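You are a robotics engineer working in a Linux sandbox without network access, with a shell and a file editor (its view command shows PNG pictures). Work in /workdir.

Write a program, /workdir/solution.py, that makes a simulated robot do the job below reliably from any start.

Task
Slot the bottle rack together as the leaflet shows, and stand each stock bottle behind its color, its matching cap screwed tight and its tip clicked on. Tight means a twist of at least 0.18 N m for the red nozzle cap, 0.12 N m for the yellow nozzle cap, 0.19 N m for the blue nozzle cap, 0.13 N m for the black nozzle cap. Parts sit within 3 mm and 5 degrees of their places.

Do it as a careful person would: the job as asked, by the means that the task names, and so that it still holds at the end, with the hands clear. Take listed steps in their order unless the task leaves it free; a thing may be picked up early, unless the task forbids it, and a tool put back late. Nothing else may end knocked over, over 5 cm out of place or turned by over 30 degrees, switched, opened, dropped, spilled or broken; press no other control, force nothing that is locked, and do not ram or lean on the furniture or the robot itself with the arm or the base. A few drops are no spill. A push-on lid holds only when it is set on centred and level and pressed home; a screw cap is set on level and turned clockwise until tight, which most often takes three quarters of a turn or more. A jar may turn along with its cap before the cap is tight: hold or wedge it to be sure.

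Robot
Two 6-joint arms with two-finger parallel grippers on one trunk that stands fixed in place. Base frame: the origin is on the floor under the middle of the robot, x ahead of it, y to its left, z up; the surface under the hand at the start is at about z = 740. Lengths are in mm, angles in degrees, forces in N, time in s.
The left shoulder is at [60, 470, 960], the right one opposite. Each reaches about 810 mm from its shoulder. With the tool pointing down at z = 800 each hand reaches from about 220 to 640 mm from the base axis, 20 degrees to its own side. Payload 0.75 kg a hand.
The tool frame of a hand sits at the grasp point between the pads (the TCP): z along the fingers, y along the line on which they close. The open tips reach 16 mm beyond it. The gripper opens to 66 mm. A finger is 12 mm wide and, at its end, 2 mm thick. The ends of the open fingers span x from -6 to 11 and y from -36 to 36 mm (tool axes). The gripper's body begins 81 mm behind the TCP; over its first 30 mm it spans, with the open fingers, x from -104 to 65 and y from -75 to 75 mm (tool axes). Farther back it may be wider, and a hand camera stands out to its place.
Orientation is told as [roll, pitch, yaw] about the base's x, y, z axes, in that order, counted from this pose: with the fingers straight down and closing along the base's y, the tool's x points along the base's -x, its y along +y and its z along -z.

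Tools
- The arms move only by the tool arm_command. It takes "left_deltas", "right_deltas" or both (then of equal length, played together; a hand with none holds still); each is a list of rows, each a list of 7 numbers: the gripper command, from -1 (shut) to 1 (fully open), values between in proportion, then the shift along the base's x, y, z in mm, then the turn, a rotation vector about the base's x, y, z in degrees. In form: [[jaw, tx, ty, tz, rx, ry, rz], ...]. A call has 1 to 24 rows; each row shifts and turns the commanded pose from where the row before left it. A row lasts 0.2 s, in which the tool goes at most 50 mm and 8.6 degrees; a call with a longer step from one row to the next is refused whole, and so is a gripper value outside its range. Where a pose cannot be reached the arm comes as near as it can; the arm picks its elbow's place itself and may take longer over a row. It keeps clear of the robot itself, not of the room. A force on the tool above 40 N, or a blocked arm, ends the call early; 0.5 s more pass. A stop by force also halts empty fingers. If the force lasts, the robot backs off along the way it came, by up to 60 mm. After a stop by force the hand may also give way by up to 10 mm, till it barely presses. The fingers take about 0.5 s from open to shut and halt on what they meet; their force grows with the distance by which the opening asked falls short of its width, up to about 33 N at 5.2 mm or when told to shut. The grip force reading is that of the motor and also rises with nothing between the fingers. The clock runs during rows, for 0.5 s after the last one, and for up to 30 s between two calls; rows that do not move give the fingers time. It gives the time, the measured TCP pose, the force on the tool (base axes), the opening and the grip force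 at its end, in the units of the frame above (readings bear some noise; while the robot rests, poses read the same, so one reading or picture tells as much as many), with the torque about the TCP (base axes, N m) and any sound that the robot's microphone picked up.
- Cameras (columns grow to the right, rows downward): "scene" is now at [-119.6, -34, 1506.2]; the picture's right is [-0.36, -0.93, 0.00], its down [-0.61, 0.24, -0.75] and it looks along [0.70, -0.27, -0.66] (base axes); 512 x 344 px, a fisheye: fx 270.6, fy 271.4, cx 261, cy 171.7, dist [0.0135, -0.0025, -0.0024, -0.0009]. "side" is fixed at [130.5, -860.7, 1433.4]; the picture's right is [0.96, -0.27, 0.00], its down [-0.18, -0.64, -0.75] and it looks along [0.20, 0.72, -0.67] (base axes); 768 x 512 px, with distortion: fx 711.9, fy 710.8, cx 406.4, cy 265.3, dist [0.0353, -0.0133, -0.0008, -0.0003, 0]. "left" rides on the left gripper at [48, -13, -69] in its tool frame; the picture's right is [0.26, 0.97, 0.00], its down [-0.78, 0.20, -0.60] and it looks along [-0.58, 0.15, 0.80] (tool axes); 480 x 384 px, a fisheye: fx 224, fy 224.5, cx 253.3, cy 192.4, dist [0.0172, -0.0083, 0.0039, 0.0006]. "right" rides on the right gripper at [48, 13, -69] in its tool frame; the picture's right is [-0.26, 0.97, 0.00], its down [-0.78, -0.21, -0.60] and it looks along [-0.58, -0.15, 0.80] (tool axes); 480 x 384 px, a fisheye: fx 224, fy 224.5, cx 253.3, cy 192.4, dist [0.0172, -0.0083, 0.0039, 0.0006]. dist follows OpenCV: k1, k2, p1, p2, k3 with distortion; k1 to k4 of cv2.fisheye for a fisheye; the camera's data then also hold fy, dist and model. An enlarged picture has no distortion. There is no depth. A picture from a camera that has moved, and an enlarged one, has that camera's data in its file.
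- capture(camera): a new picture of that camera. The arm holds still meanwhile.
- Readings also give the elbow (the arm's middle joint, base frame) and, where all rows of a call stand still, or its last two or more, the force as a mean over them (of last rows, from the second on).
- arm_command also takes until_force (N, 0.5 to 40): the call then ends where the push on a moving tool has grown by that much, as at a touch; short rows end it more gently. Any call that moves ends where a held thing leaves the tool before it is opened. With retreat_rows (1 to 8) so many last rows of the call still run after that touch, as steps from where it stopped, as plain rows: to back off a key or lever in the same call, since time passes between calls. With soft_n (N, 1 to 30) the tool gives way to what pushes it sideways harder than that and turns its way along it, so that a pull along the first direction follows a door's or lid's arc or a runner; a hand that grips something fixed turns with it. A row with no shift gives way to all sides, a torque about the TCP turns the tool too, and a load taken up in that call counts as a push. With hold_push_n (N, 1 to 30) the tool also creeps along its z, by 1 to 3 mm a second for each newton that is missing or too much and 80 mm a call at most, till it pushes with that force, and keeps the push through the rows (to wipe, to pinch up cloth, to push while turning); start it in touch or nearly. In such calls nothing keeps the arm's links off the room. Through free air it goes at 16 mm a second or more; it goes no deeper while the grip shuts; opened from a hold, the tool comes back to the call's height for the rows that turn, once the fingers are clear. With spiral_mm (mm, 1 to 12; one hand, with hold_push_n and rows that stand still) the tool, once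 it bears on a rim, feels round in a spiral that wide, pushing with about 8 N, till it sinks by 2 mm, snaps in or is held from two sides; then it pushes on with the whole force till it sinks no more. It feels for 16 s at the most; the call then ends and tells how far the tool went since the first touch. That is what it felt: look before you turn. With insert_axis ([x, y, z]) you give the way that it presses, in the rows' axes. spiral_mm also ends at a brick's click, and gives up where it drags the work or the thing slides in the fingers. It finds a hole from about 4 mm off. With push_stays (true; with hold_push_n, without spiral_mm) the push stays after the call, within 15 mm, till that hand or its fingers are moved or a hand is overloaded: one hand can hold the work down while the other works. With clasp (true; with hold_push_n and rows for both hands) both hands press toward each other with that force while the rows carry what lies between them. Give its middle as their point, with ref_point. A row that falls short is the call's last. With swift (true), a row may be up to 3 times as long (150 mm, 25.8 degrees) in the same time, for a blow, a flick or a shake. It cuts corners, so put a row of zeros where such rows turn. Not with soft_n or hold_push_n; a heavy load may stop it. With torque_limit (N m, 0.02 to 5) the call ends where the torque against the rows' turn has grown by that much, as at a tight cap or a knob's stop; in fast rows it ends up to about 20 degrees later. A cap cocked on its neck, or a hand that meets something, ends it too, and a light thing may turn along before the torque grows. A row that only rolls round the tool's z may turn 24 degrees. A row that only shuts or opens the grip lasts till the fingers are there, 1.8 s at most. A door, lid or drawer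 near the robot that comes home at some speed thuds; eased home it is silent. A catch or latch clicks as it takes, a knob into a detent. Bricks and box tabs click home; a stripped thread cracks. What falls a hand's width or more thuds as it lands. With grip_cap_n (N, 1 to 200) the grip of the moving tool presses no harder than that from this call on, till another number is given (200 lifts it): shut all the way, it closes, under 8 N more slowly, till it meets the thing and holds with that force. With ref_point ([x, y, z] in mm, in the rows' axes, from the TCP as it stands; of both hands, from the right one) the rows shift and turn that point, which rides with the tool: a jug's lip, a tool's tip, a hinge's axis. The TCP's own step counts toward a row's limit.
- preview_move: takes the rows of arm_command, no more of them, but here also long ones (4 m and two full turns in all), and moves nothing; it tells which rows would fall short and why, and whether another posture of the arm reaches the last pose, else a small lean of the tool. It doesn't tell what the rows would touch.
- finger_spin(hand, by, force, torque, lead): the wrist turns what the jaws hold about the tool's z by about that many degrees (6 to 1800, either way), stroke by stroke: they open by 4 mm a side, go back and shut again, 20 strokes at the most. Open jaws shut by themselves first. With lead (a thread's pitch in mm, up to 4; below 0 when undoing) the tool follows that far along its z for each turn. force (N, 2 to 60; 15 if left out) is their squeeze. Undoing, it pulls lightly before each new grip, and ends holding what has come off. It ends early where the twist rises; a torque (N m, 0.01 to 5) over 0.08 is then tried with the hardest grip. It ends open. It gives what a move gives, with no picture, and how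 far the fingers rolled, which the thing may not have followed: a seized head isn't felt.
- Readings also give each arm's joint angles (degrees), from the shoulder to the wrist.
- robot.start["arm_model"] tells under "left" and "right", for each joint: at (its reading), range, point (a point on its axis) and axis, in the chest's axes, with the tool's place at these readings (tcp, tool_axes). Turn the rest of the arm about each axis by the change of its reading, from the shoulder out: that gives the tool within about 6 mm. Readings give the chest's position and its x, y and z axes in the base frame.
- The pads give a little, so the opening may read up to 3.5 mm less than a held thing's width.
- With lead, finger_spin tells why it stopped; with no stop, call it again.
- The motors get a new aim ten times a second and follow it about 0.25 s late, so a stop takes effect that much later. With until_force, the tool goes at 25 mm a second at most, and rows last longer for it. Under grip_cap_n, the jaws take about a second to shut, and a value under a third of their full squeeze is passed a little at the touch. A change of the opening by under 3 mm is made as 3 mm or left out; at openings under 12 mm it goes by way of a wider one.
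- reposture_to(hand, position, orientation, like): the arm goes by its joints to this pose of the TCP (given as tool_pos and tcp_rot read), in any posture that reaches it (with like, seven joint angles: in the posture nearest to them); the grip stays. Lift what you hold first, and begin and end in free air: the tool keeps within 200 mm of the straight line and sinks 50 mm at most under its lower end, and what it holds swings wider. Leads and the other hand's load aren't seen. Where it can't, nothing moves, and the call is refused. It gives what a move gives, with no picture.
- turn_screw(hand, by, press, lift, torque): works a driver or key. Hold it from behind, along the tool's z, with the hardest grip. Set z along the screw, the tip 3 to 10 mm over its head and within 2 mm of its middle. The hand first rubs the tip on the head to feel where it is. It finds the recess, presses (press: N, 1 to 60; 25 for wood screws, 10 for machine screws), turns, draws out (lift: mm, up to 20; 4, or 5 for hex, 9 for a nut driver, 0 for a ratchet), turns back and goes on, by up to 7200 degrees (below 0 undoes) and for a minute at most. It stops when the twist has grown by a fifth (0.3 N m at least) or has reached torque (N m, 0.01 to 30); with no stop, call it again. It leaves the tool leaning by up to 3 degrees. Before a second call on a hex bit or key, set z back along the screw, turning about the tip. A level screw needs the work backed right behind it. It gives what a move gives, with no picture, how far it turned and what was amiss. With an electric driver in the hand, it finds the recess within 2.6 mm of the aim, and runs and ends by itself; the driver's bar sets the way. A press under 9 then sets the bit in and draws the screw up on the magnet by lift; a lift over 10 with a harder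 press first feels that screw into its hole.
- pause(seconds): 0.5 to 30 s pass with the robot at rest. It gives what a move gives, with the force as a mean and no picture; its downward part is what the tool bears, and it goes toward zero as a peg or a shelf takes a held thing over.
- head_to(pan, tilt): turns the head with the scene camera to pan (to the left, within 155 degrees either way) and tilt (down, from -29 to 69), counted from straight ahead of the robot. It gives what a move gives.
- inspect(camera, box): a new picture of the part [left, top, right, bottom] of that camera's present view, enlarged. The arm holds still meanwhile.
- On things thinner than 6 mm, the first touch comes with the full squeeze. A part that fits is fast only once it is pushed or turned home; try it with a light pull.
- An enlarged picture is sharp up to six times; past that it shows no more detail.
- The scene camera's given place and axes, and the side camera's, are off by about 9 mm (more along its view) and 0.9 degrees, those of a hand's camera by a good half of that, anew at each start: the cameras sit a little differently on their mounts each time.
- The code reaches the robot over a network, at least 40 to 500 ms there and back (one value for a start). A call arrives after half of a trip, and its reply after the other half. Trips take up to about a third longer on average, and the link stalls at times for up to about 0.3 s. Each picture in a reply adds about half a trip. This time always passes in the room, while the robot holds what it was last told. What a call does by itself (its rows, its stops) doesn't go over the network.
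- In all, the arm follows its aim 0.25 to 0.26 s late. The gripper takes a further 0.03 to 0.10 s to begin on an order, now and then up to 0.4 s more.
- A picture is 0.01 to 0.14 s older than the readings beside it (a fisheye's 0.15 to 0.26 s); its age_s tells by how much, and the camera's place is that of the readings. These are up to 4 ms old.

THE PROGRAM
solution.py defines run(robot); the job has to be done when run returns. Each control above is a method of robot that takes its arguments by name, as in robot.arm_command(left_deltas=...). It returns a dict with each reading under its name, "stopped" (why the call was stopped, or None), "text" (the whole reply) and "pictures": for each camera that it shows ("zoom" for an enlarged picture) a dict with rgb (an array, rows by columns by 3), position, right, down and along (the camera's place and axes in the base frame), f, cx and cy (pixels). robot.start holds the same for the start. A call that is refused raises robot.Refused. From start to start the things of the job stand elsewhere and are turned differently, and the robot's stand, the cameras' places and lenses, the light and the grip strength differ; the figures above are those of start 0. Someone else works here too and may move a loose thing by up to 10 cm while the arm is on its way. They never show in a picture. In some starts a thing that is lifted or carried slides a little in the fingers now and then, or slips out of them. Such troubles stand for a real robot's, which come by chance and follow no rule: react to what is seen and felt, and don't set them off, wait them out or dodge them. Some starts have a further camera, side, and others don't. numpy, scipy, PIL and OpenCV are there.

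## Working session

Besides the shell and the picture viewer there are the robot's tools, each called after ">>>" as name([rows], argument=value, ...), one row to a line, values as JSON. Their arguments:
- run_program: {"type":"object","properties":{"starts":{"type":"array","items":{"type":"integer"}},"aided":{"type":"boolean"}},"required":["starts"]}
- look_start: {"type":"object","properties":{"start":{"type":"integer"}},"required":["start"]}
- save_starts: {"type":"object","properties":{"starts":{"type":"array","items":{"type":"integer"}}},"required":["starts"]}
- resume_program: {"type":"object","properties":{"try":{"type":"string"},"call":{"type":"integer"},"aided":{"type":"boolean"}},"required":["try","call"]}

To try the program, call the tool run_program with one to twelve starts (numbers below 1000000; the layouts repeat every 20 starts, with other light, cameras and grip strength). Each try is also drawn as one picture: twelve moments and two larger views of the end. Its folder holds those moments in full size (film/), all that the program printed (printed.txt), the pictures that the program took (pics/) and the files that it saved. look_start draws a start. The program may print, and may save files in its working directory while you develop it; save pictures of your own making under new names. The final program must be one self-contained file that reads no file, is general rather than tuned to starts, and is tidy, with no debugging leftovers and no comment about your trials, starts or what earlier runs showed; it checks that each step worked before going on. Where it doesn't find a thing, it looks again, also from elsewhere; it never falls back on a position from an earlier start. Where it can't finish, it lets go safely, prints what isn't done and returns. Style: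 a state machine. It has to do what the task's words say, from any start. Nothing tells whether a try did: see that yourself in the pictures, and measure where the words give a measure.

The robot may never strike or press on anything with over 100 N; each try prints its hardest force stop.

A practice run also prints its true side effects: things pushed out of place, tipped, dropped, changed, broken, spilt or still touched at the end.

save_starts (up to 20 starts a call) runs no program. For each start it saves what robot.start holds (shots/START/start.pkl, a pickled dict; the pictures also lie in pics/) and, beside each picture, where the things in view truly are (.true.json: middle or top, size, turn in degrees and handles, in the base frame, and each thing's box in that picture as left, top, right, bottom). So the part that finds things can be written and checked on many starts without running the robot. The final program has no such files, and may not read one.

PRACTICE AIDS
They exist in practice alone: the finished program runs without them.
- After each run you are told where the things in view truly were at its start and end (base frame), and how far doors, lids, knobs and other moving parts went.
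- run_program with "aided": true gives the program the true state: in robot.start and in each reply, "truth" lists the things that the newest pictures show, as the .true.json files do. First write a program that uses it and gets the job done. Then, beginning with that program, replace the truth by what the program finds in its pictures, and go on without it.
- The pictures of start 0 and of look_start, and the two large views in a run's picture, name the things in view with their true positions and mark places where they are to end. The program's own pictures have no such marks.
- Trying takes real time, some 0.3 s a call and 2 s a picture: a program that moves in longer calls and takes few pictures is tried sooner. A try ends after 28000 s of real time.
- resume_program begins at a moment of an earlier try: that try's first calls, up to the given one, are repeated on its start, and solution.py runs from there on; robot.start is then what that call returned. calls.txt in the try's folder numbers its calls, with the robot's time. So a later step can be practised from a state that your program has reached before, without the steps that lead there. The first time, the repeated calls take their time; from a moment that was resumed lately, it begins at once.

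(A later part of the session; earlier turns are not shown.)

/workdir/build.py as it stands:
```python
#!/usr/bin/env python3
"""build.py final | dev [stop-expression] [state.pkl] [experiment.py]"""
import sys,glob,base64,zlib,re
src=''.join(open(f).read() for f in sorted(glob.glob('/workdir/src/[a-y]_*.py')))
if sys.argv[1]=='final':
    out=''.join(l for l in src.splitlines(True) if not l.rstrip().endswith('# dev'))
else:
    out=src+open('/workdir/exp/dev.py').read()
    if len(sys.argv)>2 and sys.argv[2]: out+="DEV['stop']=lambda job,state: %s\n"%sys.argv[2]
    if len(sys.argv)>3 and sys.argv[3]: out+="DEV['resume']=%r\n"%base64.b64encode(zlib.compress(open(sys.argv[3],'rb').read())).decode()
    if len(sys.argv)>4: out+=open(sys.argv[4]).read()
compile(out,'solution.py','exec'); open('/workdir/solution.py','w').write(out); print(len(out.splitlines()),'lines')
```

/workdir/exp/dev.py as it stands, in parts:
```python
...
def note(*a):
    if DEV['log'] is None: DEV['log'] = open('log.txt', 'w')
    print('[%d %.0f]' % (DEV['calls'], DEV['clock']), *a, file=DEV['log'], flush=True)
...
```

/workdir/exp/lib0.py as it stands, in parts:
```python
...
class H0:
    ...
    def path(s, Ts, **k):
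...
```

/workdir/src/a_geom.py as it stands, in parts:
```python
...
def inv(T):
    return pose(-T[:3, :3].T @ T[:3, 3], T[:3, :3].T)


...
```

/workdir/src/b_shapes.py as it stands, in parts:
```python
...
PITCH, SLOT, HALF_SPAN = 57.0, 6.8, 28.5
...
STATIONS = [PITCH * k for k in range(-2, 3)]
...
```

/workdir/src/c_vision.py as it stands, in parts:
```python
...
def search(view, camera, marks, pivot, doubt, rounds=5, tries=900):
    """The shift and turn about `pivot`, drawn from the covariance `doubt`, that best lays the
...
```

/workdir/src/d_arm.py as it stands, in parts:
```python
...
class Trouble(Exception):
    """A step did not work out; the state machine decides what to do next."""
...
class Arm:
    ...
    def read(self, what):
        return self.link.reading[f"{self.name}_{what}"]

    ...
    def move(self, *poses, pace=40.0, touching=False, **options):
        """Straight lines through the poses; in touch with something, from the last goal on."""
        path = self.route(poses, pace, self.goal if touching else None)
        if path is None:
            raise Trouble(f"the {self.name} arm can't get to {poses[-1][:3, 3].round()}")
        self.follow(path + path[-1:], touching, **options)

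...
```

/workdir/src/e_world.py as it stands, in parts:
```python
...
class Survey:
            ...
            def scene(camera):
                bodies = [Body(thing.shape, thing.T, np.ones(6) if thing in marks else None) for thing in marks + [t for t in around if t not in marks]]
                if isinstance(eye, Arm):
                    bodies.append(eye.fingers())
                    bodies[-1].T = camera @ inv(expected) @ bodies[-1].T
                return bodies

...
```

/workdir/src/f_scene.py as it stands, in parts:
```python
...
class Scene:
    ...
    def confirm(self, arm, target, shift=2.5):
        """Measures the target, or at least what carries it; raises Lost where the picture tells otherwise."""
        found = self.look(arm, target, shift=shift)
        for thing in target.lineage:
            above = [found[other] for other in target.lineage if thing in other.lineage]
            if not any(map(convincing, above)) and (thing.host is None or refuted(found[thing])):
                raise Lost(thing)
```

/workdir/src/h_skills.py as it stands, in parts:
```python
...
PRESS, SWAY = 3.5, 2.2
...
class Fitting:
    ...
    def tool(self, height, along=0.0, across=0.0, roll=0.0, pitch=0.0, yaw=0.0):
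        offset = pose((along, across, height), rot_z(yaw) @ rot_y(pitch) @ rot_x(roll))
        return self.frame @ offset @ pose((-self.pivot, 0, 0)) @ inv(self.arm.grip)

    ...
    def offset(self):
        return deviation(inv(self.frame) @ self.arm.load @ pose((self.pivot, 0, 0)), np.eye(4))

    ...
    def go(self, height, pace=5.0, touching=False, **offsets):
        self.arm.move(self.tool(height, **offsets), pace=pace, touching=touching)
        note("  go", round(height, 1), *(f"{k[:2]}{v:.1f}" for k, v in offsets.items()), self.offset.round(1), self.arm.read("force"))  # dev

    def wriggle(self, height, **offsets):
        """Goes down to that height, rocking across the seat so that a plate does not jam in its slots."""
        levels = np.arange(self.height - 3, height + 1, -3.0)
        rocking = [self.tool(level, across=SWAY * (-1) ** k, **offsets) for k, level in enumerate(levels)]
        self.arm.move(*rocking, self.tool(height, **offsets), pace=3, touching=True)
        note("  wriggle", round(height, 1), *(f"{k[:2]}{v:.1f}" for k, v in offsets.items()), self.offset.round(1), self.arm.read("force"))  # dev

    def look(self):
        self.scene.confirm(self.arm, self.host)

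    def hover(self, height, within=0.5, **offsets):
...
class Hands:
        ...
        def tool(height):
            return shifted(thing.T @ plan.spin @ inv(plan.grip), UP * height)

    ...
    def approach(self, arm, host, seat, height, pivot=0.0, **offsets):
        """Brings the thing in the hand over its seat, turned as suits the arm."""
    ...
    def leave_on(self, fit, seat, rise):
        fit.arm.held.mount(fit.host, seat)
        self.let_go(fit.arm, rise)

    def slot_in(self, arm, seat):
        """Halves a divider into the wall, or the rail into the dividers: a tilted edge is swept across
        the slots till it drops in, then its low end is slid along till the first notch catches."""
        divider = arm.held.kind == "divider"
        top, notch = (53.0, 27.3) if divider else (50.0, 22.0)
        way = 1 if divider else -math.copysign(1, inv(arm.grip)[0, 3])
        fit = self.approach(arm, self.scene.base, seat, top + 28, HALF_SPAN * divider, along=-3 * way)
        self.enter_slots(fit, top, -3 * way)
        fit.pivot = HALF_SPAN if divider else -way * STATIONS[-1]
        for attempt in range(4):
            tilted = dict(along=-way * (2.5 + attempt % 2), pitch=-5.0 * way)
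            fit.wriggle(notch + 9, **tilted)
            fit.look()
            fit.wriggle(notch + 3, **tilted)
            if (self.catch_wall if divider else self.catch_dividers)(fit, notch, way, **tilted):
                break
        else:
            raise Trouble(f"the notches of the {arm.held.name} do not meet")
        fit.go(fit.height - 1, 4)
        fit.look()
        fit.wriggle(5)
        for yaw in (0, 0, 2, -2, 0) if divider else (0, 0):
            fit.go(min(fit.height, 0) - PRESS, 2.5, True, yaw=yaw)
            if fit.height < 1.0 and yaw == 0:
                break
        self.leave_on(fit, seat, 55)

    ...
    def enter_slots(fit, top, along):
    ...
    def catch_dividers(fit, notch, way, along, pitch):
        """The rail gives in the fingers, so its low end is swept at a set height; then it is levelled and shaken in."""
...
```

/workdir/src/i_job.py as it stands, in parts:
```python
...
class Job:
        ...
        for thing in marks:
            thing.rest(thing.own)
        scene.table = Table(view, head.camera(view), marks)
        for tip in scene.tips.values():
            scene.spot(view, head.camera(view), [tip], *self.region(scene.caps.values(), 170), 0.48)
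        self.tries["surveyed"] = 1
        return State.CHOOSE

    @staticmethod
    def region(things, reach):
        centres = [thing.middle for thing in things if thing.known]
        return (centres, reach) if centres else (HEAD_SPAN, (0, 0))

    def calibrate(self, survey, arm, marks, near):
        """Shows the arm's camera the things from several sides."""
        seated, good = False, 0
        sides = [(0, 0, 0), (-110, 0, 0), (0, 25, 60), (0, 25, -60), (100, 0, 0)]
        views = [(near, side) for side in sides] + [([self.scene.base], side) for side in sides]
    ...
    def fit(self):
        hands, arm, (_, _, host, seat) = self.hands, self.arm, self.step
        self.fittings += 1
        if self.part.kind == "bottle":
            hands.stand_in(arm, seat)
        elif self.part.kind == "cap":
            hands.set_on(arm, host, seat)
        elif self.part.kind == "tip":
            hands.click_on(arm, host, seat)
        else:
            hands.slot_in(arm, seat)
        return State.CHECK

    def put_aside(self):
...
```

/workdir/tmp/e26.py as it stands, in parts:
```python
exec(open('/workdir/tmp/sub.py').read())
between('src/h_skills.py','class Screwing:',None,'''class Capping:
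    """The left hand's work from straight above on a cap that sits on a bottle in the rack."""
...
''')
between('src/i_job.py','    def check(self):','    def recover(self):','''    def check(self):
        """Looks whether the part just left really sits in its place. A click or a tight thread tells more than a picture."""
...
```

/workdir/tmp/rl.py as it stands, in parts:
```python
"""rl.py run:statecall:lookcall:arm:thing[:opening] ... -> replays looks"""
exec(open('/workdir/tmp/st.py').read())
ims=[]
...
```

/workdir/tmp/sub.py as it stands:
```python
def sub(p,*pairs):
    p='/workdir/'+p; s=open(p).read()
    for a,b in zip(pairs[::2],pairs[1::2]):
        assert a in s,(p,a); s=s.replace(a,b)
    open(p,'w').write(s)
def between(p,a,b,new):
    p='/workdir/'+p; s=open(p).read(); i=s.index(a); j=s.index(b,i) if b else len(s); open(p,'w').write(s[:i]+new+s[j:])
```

```bash
cd /workdir && cat > tmp/e.py <<'EOF'
import sys; sys.path.insert(0,'/workdir/tmp')
from sub import *
sub('src/h_skills.py', '''    def look(self):
        self.scene.confirm(self.arm, self.host)
''', '''    def sway(self, high, low, **offsets):
        """Sinks slowly while going to and fro along the seat, so that a corner finds its gap before it bears on anything."""
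        turns = [self.tool(level, along=4 * (-1) ** k, **offsets) for k, level in enumerate(np.linspace(high, low + 1, 6))]
        self.arm.move(self.tool(high, along=-4, **offsets), *turns, self.tool(low, **offsets), pace=3, touching=True)
        note("  sway", round(high, 1), round(low, 1), self.offset.round(1), self.arm.read("force"))  # dev

    def look(self):
        self.scene.confirm(self.arm, self.host)
''')
between('src/h_skills.py', '    def slot_in(self, arm, seat):', '    @staticmethod\n    def enter_slots', '''    def slot_divider(self, arm, seat):
        """Halves a divider into the wall. Its short end goes into the wall's slot; tilted, so that
        one corner of its notch hangs low, it then sways down until the notch catches the wall."""
        top, notch, tilted = 53.0, 27.3, dict(along=-6, pitch=-9)
        fit = self.approach(arm, self.scene.base, seat, top + 28, HALF_SPAN, along=-6)
        self.enter_slots(fit, top, -6)
        for _ in range(4):
            fit.go(notch + 9, **tilted)
            fit.look()
            fit.go(notch + 3, **tilted)
            fit.go(notch - 2.5, 2.5, True, **tilted)
            level = fit.height
            if level < notch + 4:
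                fit.sway(level + 2, level - 4, pitch=-9)
                if self.slide_down(fit, level):
                    return self.press_home(fit, seat)
            fit.go(notch + 6, along=fit.offset[0], pitch=-4)
        raise Trouble("the divider's notch does not catch the wall")

    @staticmethod
    def slide_down(fit, level):
        """Rights the divider as its notch goes down over the wall. Returns False if it stalls."""
        stalls = 0
        while fit.height > level - 9 and stalls < 2:
            before = fit.height
            fit.go(before - 4, 2, True, along=fit.offset[0] / 2, pitch=-min(7, 25 / max(level - before + 3, 1)))
            stalls += fit.height > before - 1.2
        return stalls < 2

    def press_home(self, fit, seat):
        fit.go(fit.height - 1, 4)
        fit.look()
        fit.wriggle(5)
        for yaw in (0, 0, 2, -2, 0) if fit.arm.held.kind == "divider" else (0, 0):
            fit.go(min(fit.height, 0) - PRESS, 2.5, True, yaw=yaw)
            if fit.height < 1.0 and yaw == 0:
                break
        self.leave_on(fit, seat, 55)

    def slot_rail(self, arm, seat):
        """Halves the rail into the dividers: its low end is slid along till the first notch catches."""
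        top, notch, way = 50.0, 22.0, -math.copysign(1, inv(arm.grip)[0, 3])
        fit = self.approach(arm, self.scene.base, seat, top + 28, along=-3 * way)
        self.enter_slots(fit, top, -3 * way)
        fit.pivot = -way * STATIONS[-1]
        for attempt in range(4):
            tilted = dict(along=-way * (2.5 + attempt % 2), pitch=-5.0 * way)
            fit.wriggle(notch + 9, **tilted)
            fit.look()
            fit.wriggle(notch + 3, **tilted)
            if self.catch_dividers(fit, notch, way, **tilted):
                return self.press_home(fit, seat)
        raise Trouble("the rail's notches do not catch the dividers")

''')
between('src/h_skills.py', '    @staticmethod\n    def catch_wall', '    @staticmethod\n    def catch_dividers', '')
sub('src/i_job.py', '''        else:
            hands.slot_in(arm, seat)
''', '''        elif self.part.kind == "rail":
            hands.slot_rail(arm, seat)
        else:
            hands.slot_divider(arm, seat)
''')
EOF
python tmp/e.py && ./build.py dev "job.step and 'rail' in job.step.title"
```

```text
2635 lines
```

>>> run_program(starts=[174,179,171,176,173,161], aided=true)

```text
start 174: the program ran to its end; ended at 433 s after 277 calls; force stops 0; side effects: none; picture: runs/028_start174/film.png
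truly, at the start (base frame, mm): bottle rack base middle [371.0, 277.0, 771.0], turned 3.0 degrees; labeled front rail middle [411.0, 617.0, 773.0], turned -7.0 degrees; slotted divider middle [328.0, 557.0, 774.0], turned -97.0 degrees; slotted divider middle [321.0, 503.0, 774.0], turned -97.0 degrees; slotted divider middle [315.0, 448.0, 774.0], turned -97.0 degrees; slotted divider middle [474.0, 514.0, 774.0], turned -97.0 degrees; slotted divider middle [467.0, 459.0, 774.0], turned -97.0 degrees; red stock bottle middle [507.0, -95.0, 801.0], turned -85.0 degrees; yellow stock bottle middle [422.0, -103.0, 801.0], turned -85.0 degrees; blue stock bottle middle [508.0, -190.0, 801.0], turned 143.0 degrees; black stock bottle middle [431.0, -203.0, 801.0], turned -85.0 degrees; red nozzle cap middle [329.0, -131.0, 765.0], turned -85.0 degrees; red nozzle tip middle [260.0, -258.0, 757.0], turned -85.0 degrees; yellow nozzle cap middle [340.0, -251.0, 765.0], turned -85.0 degrees; yellow nozzle tip middle [255.0, -198.0, 757.0], turned -85.0 degrees; blue nozzle cap middle [324.0, -72.0, 765.0], turned -85.0 degrees
truly, at the end (base frame, mm): bottle rack base middle [376.0, 110.0, 771.0], turned 172.0 degrees; labeled front rail middle [411.0, 617.0, 773.0], turned -7.0 degrees; slotted divider middle [264.0, 125.0, 775.0], turned 172.0 degrees; slotted divider middle [377.0, 109.0, 775.0], turned 172.0 degrees; slotted divider middle [433.0, 102.0, 775.0], turned 172.0 degrees; slotted divider middle [320.0, 117.0, 775.0], turned 172.0 degrees; slotted divider middle [489.0, 94.0, 775.0], turned 172.0 degrees; red stock bottle middle [507.0, -95.0, 801.0], turned -85.0 degrees; yellow stock bottle middle [422.0, -103.0, 801.0], turned -85.0 degrees;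 blue stock bottle middle [508.0, -190.0, 801.0], turned 143.0 degrees; black stock bottle middle [431.0, -203.0, 801.0], turned -85.0 degrees; red nozzle cap middle [329.0, -131.0, 765.0], turned -85.0 degrees; red nozzle tip middle [260.0, -258.0, 757.0], turned -85.0 degrees; yellow nozzle cap middle [340.0, -251.0, 765.0], turned -85.0 degrees; yellow nozzle tip middle [255.0, -198.0, 757.0], turned -85.0 degrees; blue nozzle cap middle [324.0, -72.0, 765.0], turned -85.0 degrees

start 179: the program ran to its end; ended at 483 s after 293 calls; force stops 0; side effects: none; picture: runs/028_start179/film.png
truly, at the start (base frame, mm): bottle rack base middle [478.0, 159.0, 771.0], turned -73.0 degrees; labeled front rail middle [428.0, 566.0, 773.0], turned 5.0 degrees; slotted divider middle [360.0, 489.0, 774.0], turned -85.0 degrees; slotted divider middle [365.0, 434.0, 774.0], turned -85.0 degrees; slotted divider middle [370.0, 380.0, 774.0], turned -85.0 degrees; slotted divider middle [511.0, 478.0, 774.0], turned -85.0 degrees; slotted divider middle [516.0, 424.0, 774.0], turned -85.0 degrees; red stock bottle middle [543.0, -165.0, 801.0], turned -91.0 degrees; yellow stock bottle middle [458.0, -164.0, 801.0], turned -91.0 degrees; blue stock bottle middle [541.0, -265.0, 801.0], turned -91.0 degrees; black stock bottle middle [456.0, -264.0, 801.0], turned -91.0 degrees; red nozzle cap middle [368.0, -165.0, 765.0], turned 59.0 degrees; red nozzle tip middle [281.0, -301.0, 757.0], turned -91.0 degrees; yellow nozzle cap middle [361.0, -302.0, 765.0], turned -91.0 degrees; yellow nozzle tip middle [291.0, -235.0, 754.0], turned 87.0 degrees; blue nozzle cap middle [374.0, -105.0, 765.0], turned 33.0 degrees
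truly, at the end (base frame, mm): bottle rack base middle [377.0, 111.0, 771.0], turned 172.0 degrees; labeled front rail middle [428.0, 566.0, 773.0], turned 5.0 degrees; slotted divider middle [377.0, 111.0, 775.0], turned 172.0 degrees; slotted divider middle [433.0, 103.0, 775.0], turned 172.0 degrees; slotted divider middle [490.0, 96.0, 775.0], turned 172.0 degrees; slotted divider middle [320.0, 118.0, 775.0], turned 172.0 degrees; slotted divider middle [263.0, 126.0, 775.0], turned 172.0 degrees; red stock bottle middle [543.0, -165.0, 801.0], turned -91.0 degrees; yellow stock bottle middle [458.0, -164.0, 801.0], turned -91.0 degrees; blue stock bottle middle [541.0, -265.0, 801.0], turned -91.0 degrees; black stock bottle middle [456.0, -264.0, 801.0], turned -91.0 degrees; red nozzle cap middle [368.0, -165.0, 765.0], turned 59.0 degrees; red nozzle tip middle [281.0, -301.0, 757.0], turned -91.0 degrees; yellow nozzle cap middle [361.0, -302.0, 765.0], turned -91.0 degrees; yellow nozzle tip middle [291.0, -235.0, 754.0], turned 87.0 degrees; blue nozzle cap middle [374.0, -105.0, 765.0], turned 33.0 degrees

start 171: the program ran to its end; ended at 426 s after 272 calls; force stops 0; side effects: none; picture: runs/028_start171/film.png
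truly, at the start (base frame, mm): bottle rack base middle [434.0, 42.0, 771.0], turned 132.0 degrees; labeled front rail middle [361.0, 495.0, 773.0], turned 5.0 degrees; slotted divider middle [292.0, 419.0, 774.0], turned -85.0 degrees; slotted divider middle [296.0, 364.0, 774.0], turned -85.0 degrees; slotted divider middle [301.0, 309.0, 774.0], turned -85.0 degrees; slotted divider middle [443.0, 406.0, 774.0], turned -85.0 degrees; slotted divider middle [448.0, 351.0, 774.0], turned -85.0 degrees; red stock bottle middle [509.0, -197.0, 801.0], turned -84.0 degrees; yellow stock bottle middle [424.0, -206.0, 801.0], turned -84.0 degrees; blue stock bottle middle [520.0, -296.0, 801.0], turned -84.0 degrees; black stock bottle middle [435.0, -306.0, 801.0], turned -84.0 degrees; red nozzle cap middle [323.0, -245.0, 765.0], turned -140.0 degrees; red nozzle tip middle [266.0, -365.0, 757.0], turned -84.0 degrees; yellow nozzle cap middle [345.0, -356.0, 765.0], turned -84.0 degrees; yellow nozzle tip middle [259.0, -305.0, 757.0], turned -84.0 degrees; blue nozzle cap middle [325.0, -177.0, 765.0], turned -84.0 degrees
truly, at the end (base frame, mm): bottle rack base middle [366.0, 113.0, 771.0], turned 172.0 degrees; labeled front rail middle [361.0, 495.0, 773.0], turned 5.0 degrees; slotted divider middle [310.0, 121.0, 775.0], turned 172.0 degrees; slotted divider middle [366.0, 112.0, 775.0], turned 172.0 degrees; slotted divider middle [423.0, 105.0, 775.0], turned 172.0 degrees; slotted divider middle [253.0, 129.0, 775.0], turned 172.0 degrees; slotted divider middle [479.0, 97.0, 775.0], turned 172.0 degrees; red stock bottle middle [509.0, -197.0, 801.0], turned -84.0 degrees; yellow stock bottle middle [424.0, -206.0, 801.0], turned -84.0 degrees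; blue stock bottle middle [520.0, -296.0, 801.0], turned -84.0 degrees; black stock bottle middle [435.0, -306.0, 801.0], turned -84.0 degrees; red nozzle cap middle [323.0, -245.0, 765.0], turned -140.0 degrees; red nozzle tip middle [266.0, -365.0, 757.0], turned -84.0 degrees; yellow nozzle cap middle [345.0, -356.0, 765.0], turned -84.0 degrees; yellow nozzle tip middle [259.0, -305.0, 757.0], turned -84.0 degrees; blue nozzle cap middle [325.0, -177.0, 765.0], turned -84.0 degrees

start 176: the program ran to its end; ended at 414 s after 236 calls; force stops 0; side effects: none; picture: runs/028_start176/film.png
truly, at the start (base frame, mm): bottle rack base middle [425.0, 158.0, 771.0], turned -141.0 degrees; labeled front rail middle [421.0, 511.0, 773.0], turned 0.0 degrees; slotted divider middle [345.0, 441.0, 774.0], turned -90.0 degrees; slotted divider middle [345.0, 386.0, 774.0], turned -90.0 degrees; slotted divider middle [345.0, 331.0, 774.0], turned -90.0 degrees; slotted divider middle [495.0, 415.0, 774.0], turned -90.0 degrees; slotted divider middle [495.0, 360.0, 774.0], turned -90.0 degrees; red stock bottle middle [564.0, -109.0, 801.0], turned -85.0 degrees; yellow stock bottle middle [479.0, -116.0, 801.0], turned -85.0 degrees; blue stock bottle middle [587.0, -193.0, 801.0], turned -146.0 degrees; black stock bottle middle [487.0, -215.0, 801.0], turned -85.0 degrees; red nozzle cap middle [386.0, -143.0, 765.0], turned -85.0 degrees; red nozzle tip middle [331.0, -244.0, 754.0], turned 40.0 degrees; yellow nozzle cap middle [400.0, -253.0, 765.0], turned -169.0 degrees; yellow nozzle tip middle [311.0, -209.0, 757.0], turned -85.0 degrees; blue nozzle cap middle [373.0, -71.0, 765.0], turned -61.0 degrees
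truly, at the end (base frame, mm): bottle rack base middle [373.0, 117.0, 771.0], turned 173.0 degrees; labeled front rail middle [421.0, 511.0, 773.0], turned 0.0 degrees; slotted divider middle [317.0, 124.0, 775.0], turned 173.0 degrees; slotted divider middle [373.0, 117.0, 775.0], turned 173.0 degrees; slotted divider middle [430.0, 110.0, 775.0], turned 173.0 degrees; slotted divider middle [260.0, 131.0, 775.0], turned 173.0 degrees; slotted divider middle [486.0, 104.0, 775.0], turned 173.0 degrees; red stock bottle middle [564.0, -109.0, 801.0], turned -85.0 degrees; yellow stock bottle middle [479.0, -116.0, 801.0], turned -85.0 degrees; blue stock bottle middle [587.0, -193.0, 801.0], turned -146.0 degrees; black stock bottle middle [487.0, -215.0, 801.0], turned -85.0 degrees; red nozzle cap middle [386.0, -143.0, 765.0], turned -85.0 degrees; red nozzle tip middle [331.0, -244.0, 754.0], turned 40.0 degrees; yellow nozzle cap middle [400.0, -253.0, 765.0], turned -169.0 degrees; yellow nozzle tip middle [311.0, -209.0, 757.0], turned -85.0 degrees; blue nozzle cap middle [373.0, -71.0, 765.0], turned -61.0 degrees

start 173: the program ran to its end; ended at 667 s after 405 calls; force stops 0; side effects: none; picture: runs/028_start173/film.png
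truly, at the start (base frame, mm): bottle rack base middle [344.0, -10.0, 771.0], turned 37.0 degrees; labeled front rail middle [375.0, 411.0, 773.0], turned -2.0 degrees; slotted divider middle [298.0, 344.0, 774.0], turned -92.0 degrees; slotted divider middle [296.0, 289.0, 774.0], turned -92.0 degrees; slotted divider middle [294.0, 234.0, 774.0], turned -92.0 degrees; slotted divider middle [447.0, 314.0, 774.0], turned -92.0 degrees; slotted divider middle [445.0, 259.0, 774.0], turned -92.0 degrees; red stock bottle middle [510.0, -235.0, 801.0], turned -88.0 degrees; yellow stock bottle middle [425.0, -239.0, 801.0], turned -88.0 degrees; blue stock bottle middle [514.0, -335.0, 801.0], turned -88.0 degrees; black stock bottle middle [429.0, -339.0, 801.0], turned -88.0 degrees; red nozzle cap middle [331.0, -262.0, 765.0], turned -88.0 degrees; red nozzle tip middle [255.0, -385.0, 757.0], turned -88.0 degrees; yellow nozzle cap middle [335.0, -382.0, 765.0], turned -88.0 degrees; yellow nozzle tip middle [253.0, -325.0, 757.0], turned -88.0 degrees; blue nozzle cap middle [329.0, -202.0, 765.0], turned -88.0 degrees
truly, at the end (base frame, mm): bottle rack base middle [367.0, 105.0, 771.0], turned 173.0 degrees; labeled front rail middle [375.0, 412.0, 773.0], turned -2.0 degrees; slotted divider middle [311.0, 112.0, 775.0], turned 173.0 degrees; slotted divider middle [367.0, 106.0, 775.0], turned 173.0 degrees; slotted divider middle [424.0, 99.0, 775.0], turned 173.0 degrees; slotted divider middle [254.0, 119.0, 775.0], turned 173.0 degrees; slotted divider middle [480.0, 92.0, 775.0], turned 173.0 degrees; red stock bottle middle [510.0, -235.0, 801.0], turned -88.0 degrees; yellow stock bottle middle [425.0, -239.0, 801.0], turned -88.0 degrees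; blue stock bottle middle [514.0, -335.0, 801.0], turned -88.0 degrees; black stock bottle middle [429.0, -339.0, 801.0], turned -88.0 degrees; red nozzle cap middle [331.0, -262.0, 765.0], turned -88.0 degrees; red nozzle tip middle [255.0, -385.0, 757.0], turned -88.0 degrees; yellow nozzle cap middle [335.0, -382.0, 765.0], turned -88.0 degrees; yellow nozzle tip middle [253.0, -325.0, 757.0], turned -88.0 degrees; blue nozzle cap middle [329.0, -202.0, 765.0], turned -88.0 degrees
Trouble: the divider's notch does not catch the wall
Trouble: the divider's notch does not catch the wall
Trouble: the divider's notch does not catch the wall

start 161: the program ran to its end; ended at 388 s after 257 calls; force stops 0; side effects: none; picture: runs/028_start161/film.png
truly, at the start (base frame, mm): bottle rack base middle [468.0, 47.0, 771.0], turned 89.0 degrees; labeled front rail middle [453.0, 477.0, 773.0], turned -11.0 degrees; slotted divider middle [367.0, 422.0, 774.0], turned -101.0 degrees; slotted divider middle [357.0, 368.0, 774.0], turned -101.0 degrees; slotted divider middle [346.0, 313.0, 774.0], turned -101.0 degrees; slotted divider middle [509.0, 369.0, 774.0], turned -101.0 degrees; slotted divider middle [499.0, 315.0, 774.0], turned -101.0 degrees; red stock bottle middle [565.0, -193.0, 801.0], turned -86.0 degrees; yellow stock bottle middle [481.0, -199.0, 801.0], turned -86.0 degrees; blue stock bottle middle [572.0, -293.0, 801.0], turned -86.0 degrees; black stock bottle middle [477.0, -307.0, 801.0], turned -119.0 degrees; red nozzle cap middle [394.0, -219.0, 765.0], turned -69.0 degrees; red nozzle tip middle [316.0, -351.0, 757.0], turned -86.0 degrees; yellow nozzle cap middle [396.0, -345.0, 765.0], turned -86.0 degrees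; yellow nozzle tip middle [312.0, -291.0, 757.0], turned -86.0 degrees; blue nozzle cap middle [383.0, -166.0, 765.0], turned -86.0 degrees
truly, at the end (base frame, mm): bottle rack base middle [382.0, 107.0, 771.0], turned 172.0 degrees; labeled front rail middle [453.0, 477.0, 773.0], turned -11.0 degrees; slotted divider middle [326.0, 114.0, 775.0], turned 172.0 degrees; slotted divider middle [382.0, 106.0, 775.0], turned 172.0 degrees; slotted divider middle [439.0, 99.0, 775.0], turned 172.0 degrees; slotted divider middle [269.0, 123.0, 775.0], turned 172.0 degrees; slotted divider middle [495.0, 91.0, 775.0], turned 172.0 degrees; red stock bottle middle [565.0, -193.0, 801.0], turned -86.0 degrees; yellow stock bottle middle [481.0, -199.0, 801.0], turned -86.0 degrees; blue stock bottle middle [572.0, -293.0, 801.0], turned -86.0 degrees; black stock bottle middle [477.0, -307.0, 801.0], turned -119.0 degrees; red nozzle cap middle [394.0, -219.0, 765.0], turned -69.0 degrees; red nozzle tip middle [316.0, -351.0, 757.0], turned -86.0 degrees; yellow nozzle cap middle [396.0, -345.0, 765.0], turned -86.0 degrees; yellow nozzle tip middle [312.0, -291.0, 757.0], turned -86.0 degrees; blue nozzle cap middle [383.0, -166.0, 765.0], turned -86.0 degrees
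```

```bash
cd /workdir; cat > tmp/cw.py <<'EOF'
import re,glob,sys,numpy as np
for run in sys.argv[1:]:
    for f in sorted(glob.glob(f'/workdir/runs/{run}_start*/log.txt')):
        L=[l for l in open(f) if ' go ' in l or 'STATE' in l or 'wriggle' in l or 'sway' in l]; s=''
        num=lambda m: np.array(re.search(r'\[([^\]]*)\] \[',m[8:]).group(1).split(),float)
        for i,l in enumerate(L):
            if 'STATE FIT' in l and 'divider' in l: s+=' |'
            if 'sway' in l:
                lv=num(L[i-1]); o=num(l); k=i+1
                while 'pi-' in L[k] and 'pi-4.0' not in L[k][:40] : k+=1
                s+=' %s%.0f,%.1f,%.0f/%d'%('+' if 'pi-4.0' not in L[k] else 'x',lv[2],o[2]-lv[2],o[0],k-i-1)
        print(f.split('start')[1][:3],s)
EOF
python tmp/cw.py 028; grep -n "sway" runs/028_start173/log.txt | cut -c1-120 | head -30
```

```text
161  | x27,-3.4,-2/4 +23,-4.3,-2/2 | +27,-3.3,0/3 | +27,-3.8,-1/2 | +27,-3.1,-0/2 | +26,-3.4,-0/2
171  | +29,-4.5,-2/1 | +26,-3.6,-0/2 | +26,-3.6,-0/2 | +26,-3.2,-0/3 | +26,-3.5,1/2
173  | +29,-3.1,1/2 | +27,-2.7,-0/3 | x27,-3.3,-1/0 | x26,-0.6,-1/2 x28,-1.0,-0/2 x27,1.7,0/2 x26,-3.0,-1/3 | x26,3.4,0/2 x26,3.2,-0/2 x26,3.0,-0/2 x26,3.1,-0/2 | x26,-2.7,-0/3 x26,-3.0,-0/4 x26,-2.8,-1/3 x26,-3.3,-1/0 | +28,-4.1,1/2 | +26,-4.2,0/2
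174  | x27,-3.2,-0/0 +24,-4.7,-3/2 | +27,-3.7,-1/2 | +27,-3.5,-0/2 | +27,-3.7,0/2 | +27,-3.6,0/2
176  | +27,-3.8,-1/2 | +27,-3.5,-0/2 | +27,-3.6,0/2 | x27,-3.3,0/0 | +26,-4.1,-0/2
179  | +29,-3.1,1/2 | +27,-3.9,-0/2 | +26,-3.8,-1/3 | +27,-4.0,-0/2 | +27,-3.9,-0/2
58:[80 169]   sway 31.0 25.0 [ 0.6  0.7 25.9 -0.  -9.2 -0. ] [-4.0, 4.4, 1.5]
101:[125 234]   sway 29.1 23.1 [-0.5  2.  24.4  0.2 -9.   0.1] [-7.0, 6.0, 1.8]
134:[165 290]   sway 29.0 23.0 [-0.7 -0.2 23.7 -0.1 -9.1 -0.4] [-6.1, 7.6, 1.3]
167:[198 342]   sway 28.1 22.1 [-0.6  1.1 25.5  0.3 -9.4  0.2] [-5.4, 7.7, 8.7]
176:[206 355]   sway 29.5 23.5 [-0.1  0.9 26.5  0.  -9.   0.2] [-4.1, 8.6, 4.2]
185:[214 369]   sway 29.1 23.1 [ 0.2  1.1 28.8  0.1 -9.2 -0.1] [-5.5, 8.9, 8.2]
194:[222 383]   sway 28.4 22.4 [-1.3 -0.3 23.4 -0.1 -9.2  0.3] [-5.2, 7.7, 2.7]
215:[240 411]   sway 27.5 21.5 [ 0.4  1.6 28.9  0.3 -9.4 -0.2] [-6.6, 11.4, 14.1]
224:[248 426]   sway 28.0 22.0 [-0.5  1.1 29.2  0.2 -9.2  0.2] [-5.1, 10.4, 11.0]
233:[256 440]   sway 27.9 21.9 [-0.1  1.2 28.9  0.1 -9.1 -0.1] [-7.7, 12.7, 13.6]
242:[264 454]   sway 28.1 22.1 [-0.5  0.5 29.2  0.1 -9.2 -0.2] [-7.4, 12.2, 12.7]
262:[281 481]   sway 28.2 22.2 [-0.4  0.8 23.5  0.2 -9.  -0.1] [-3.5, 8.5, 2.6]
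272:[290 496]   sway 28.5 22.5 [-0.1  0.2 23.5  0.1 -9.2 -0.2] [-3.9, 6.9, 2.7]
283:[300 513]   sway 28.2 22.2 [-0.7 -0.  23.4  0.1 -9.3  0.3] [-3.1, 7.3, 2.2]
293:[309 528]   sway 28.2 22.2 [-0.6  0.5 22.9  0.1 -9.1  0.2] [-4.9, 8.2, 3.8]
327:[352 594]   sway 29.8 23.8 [ 0.7 -0.9 23.7  0.2 -9.2 -0.1] [-3.8, 5.0, 3.2]
363:[394 653]   sway 28.3 22.3 [ 0.   0.3 22.1  0.1 -8.7  0.3] [-4.2, 8.0, 4.5]
```

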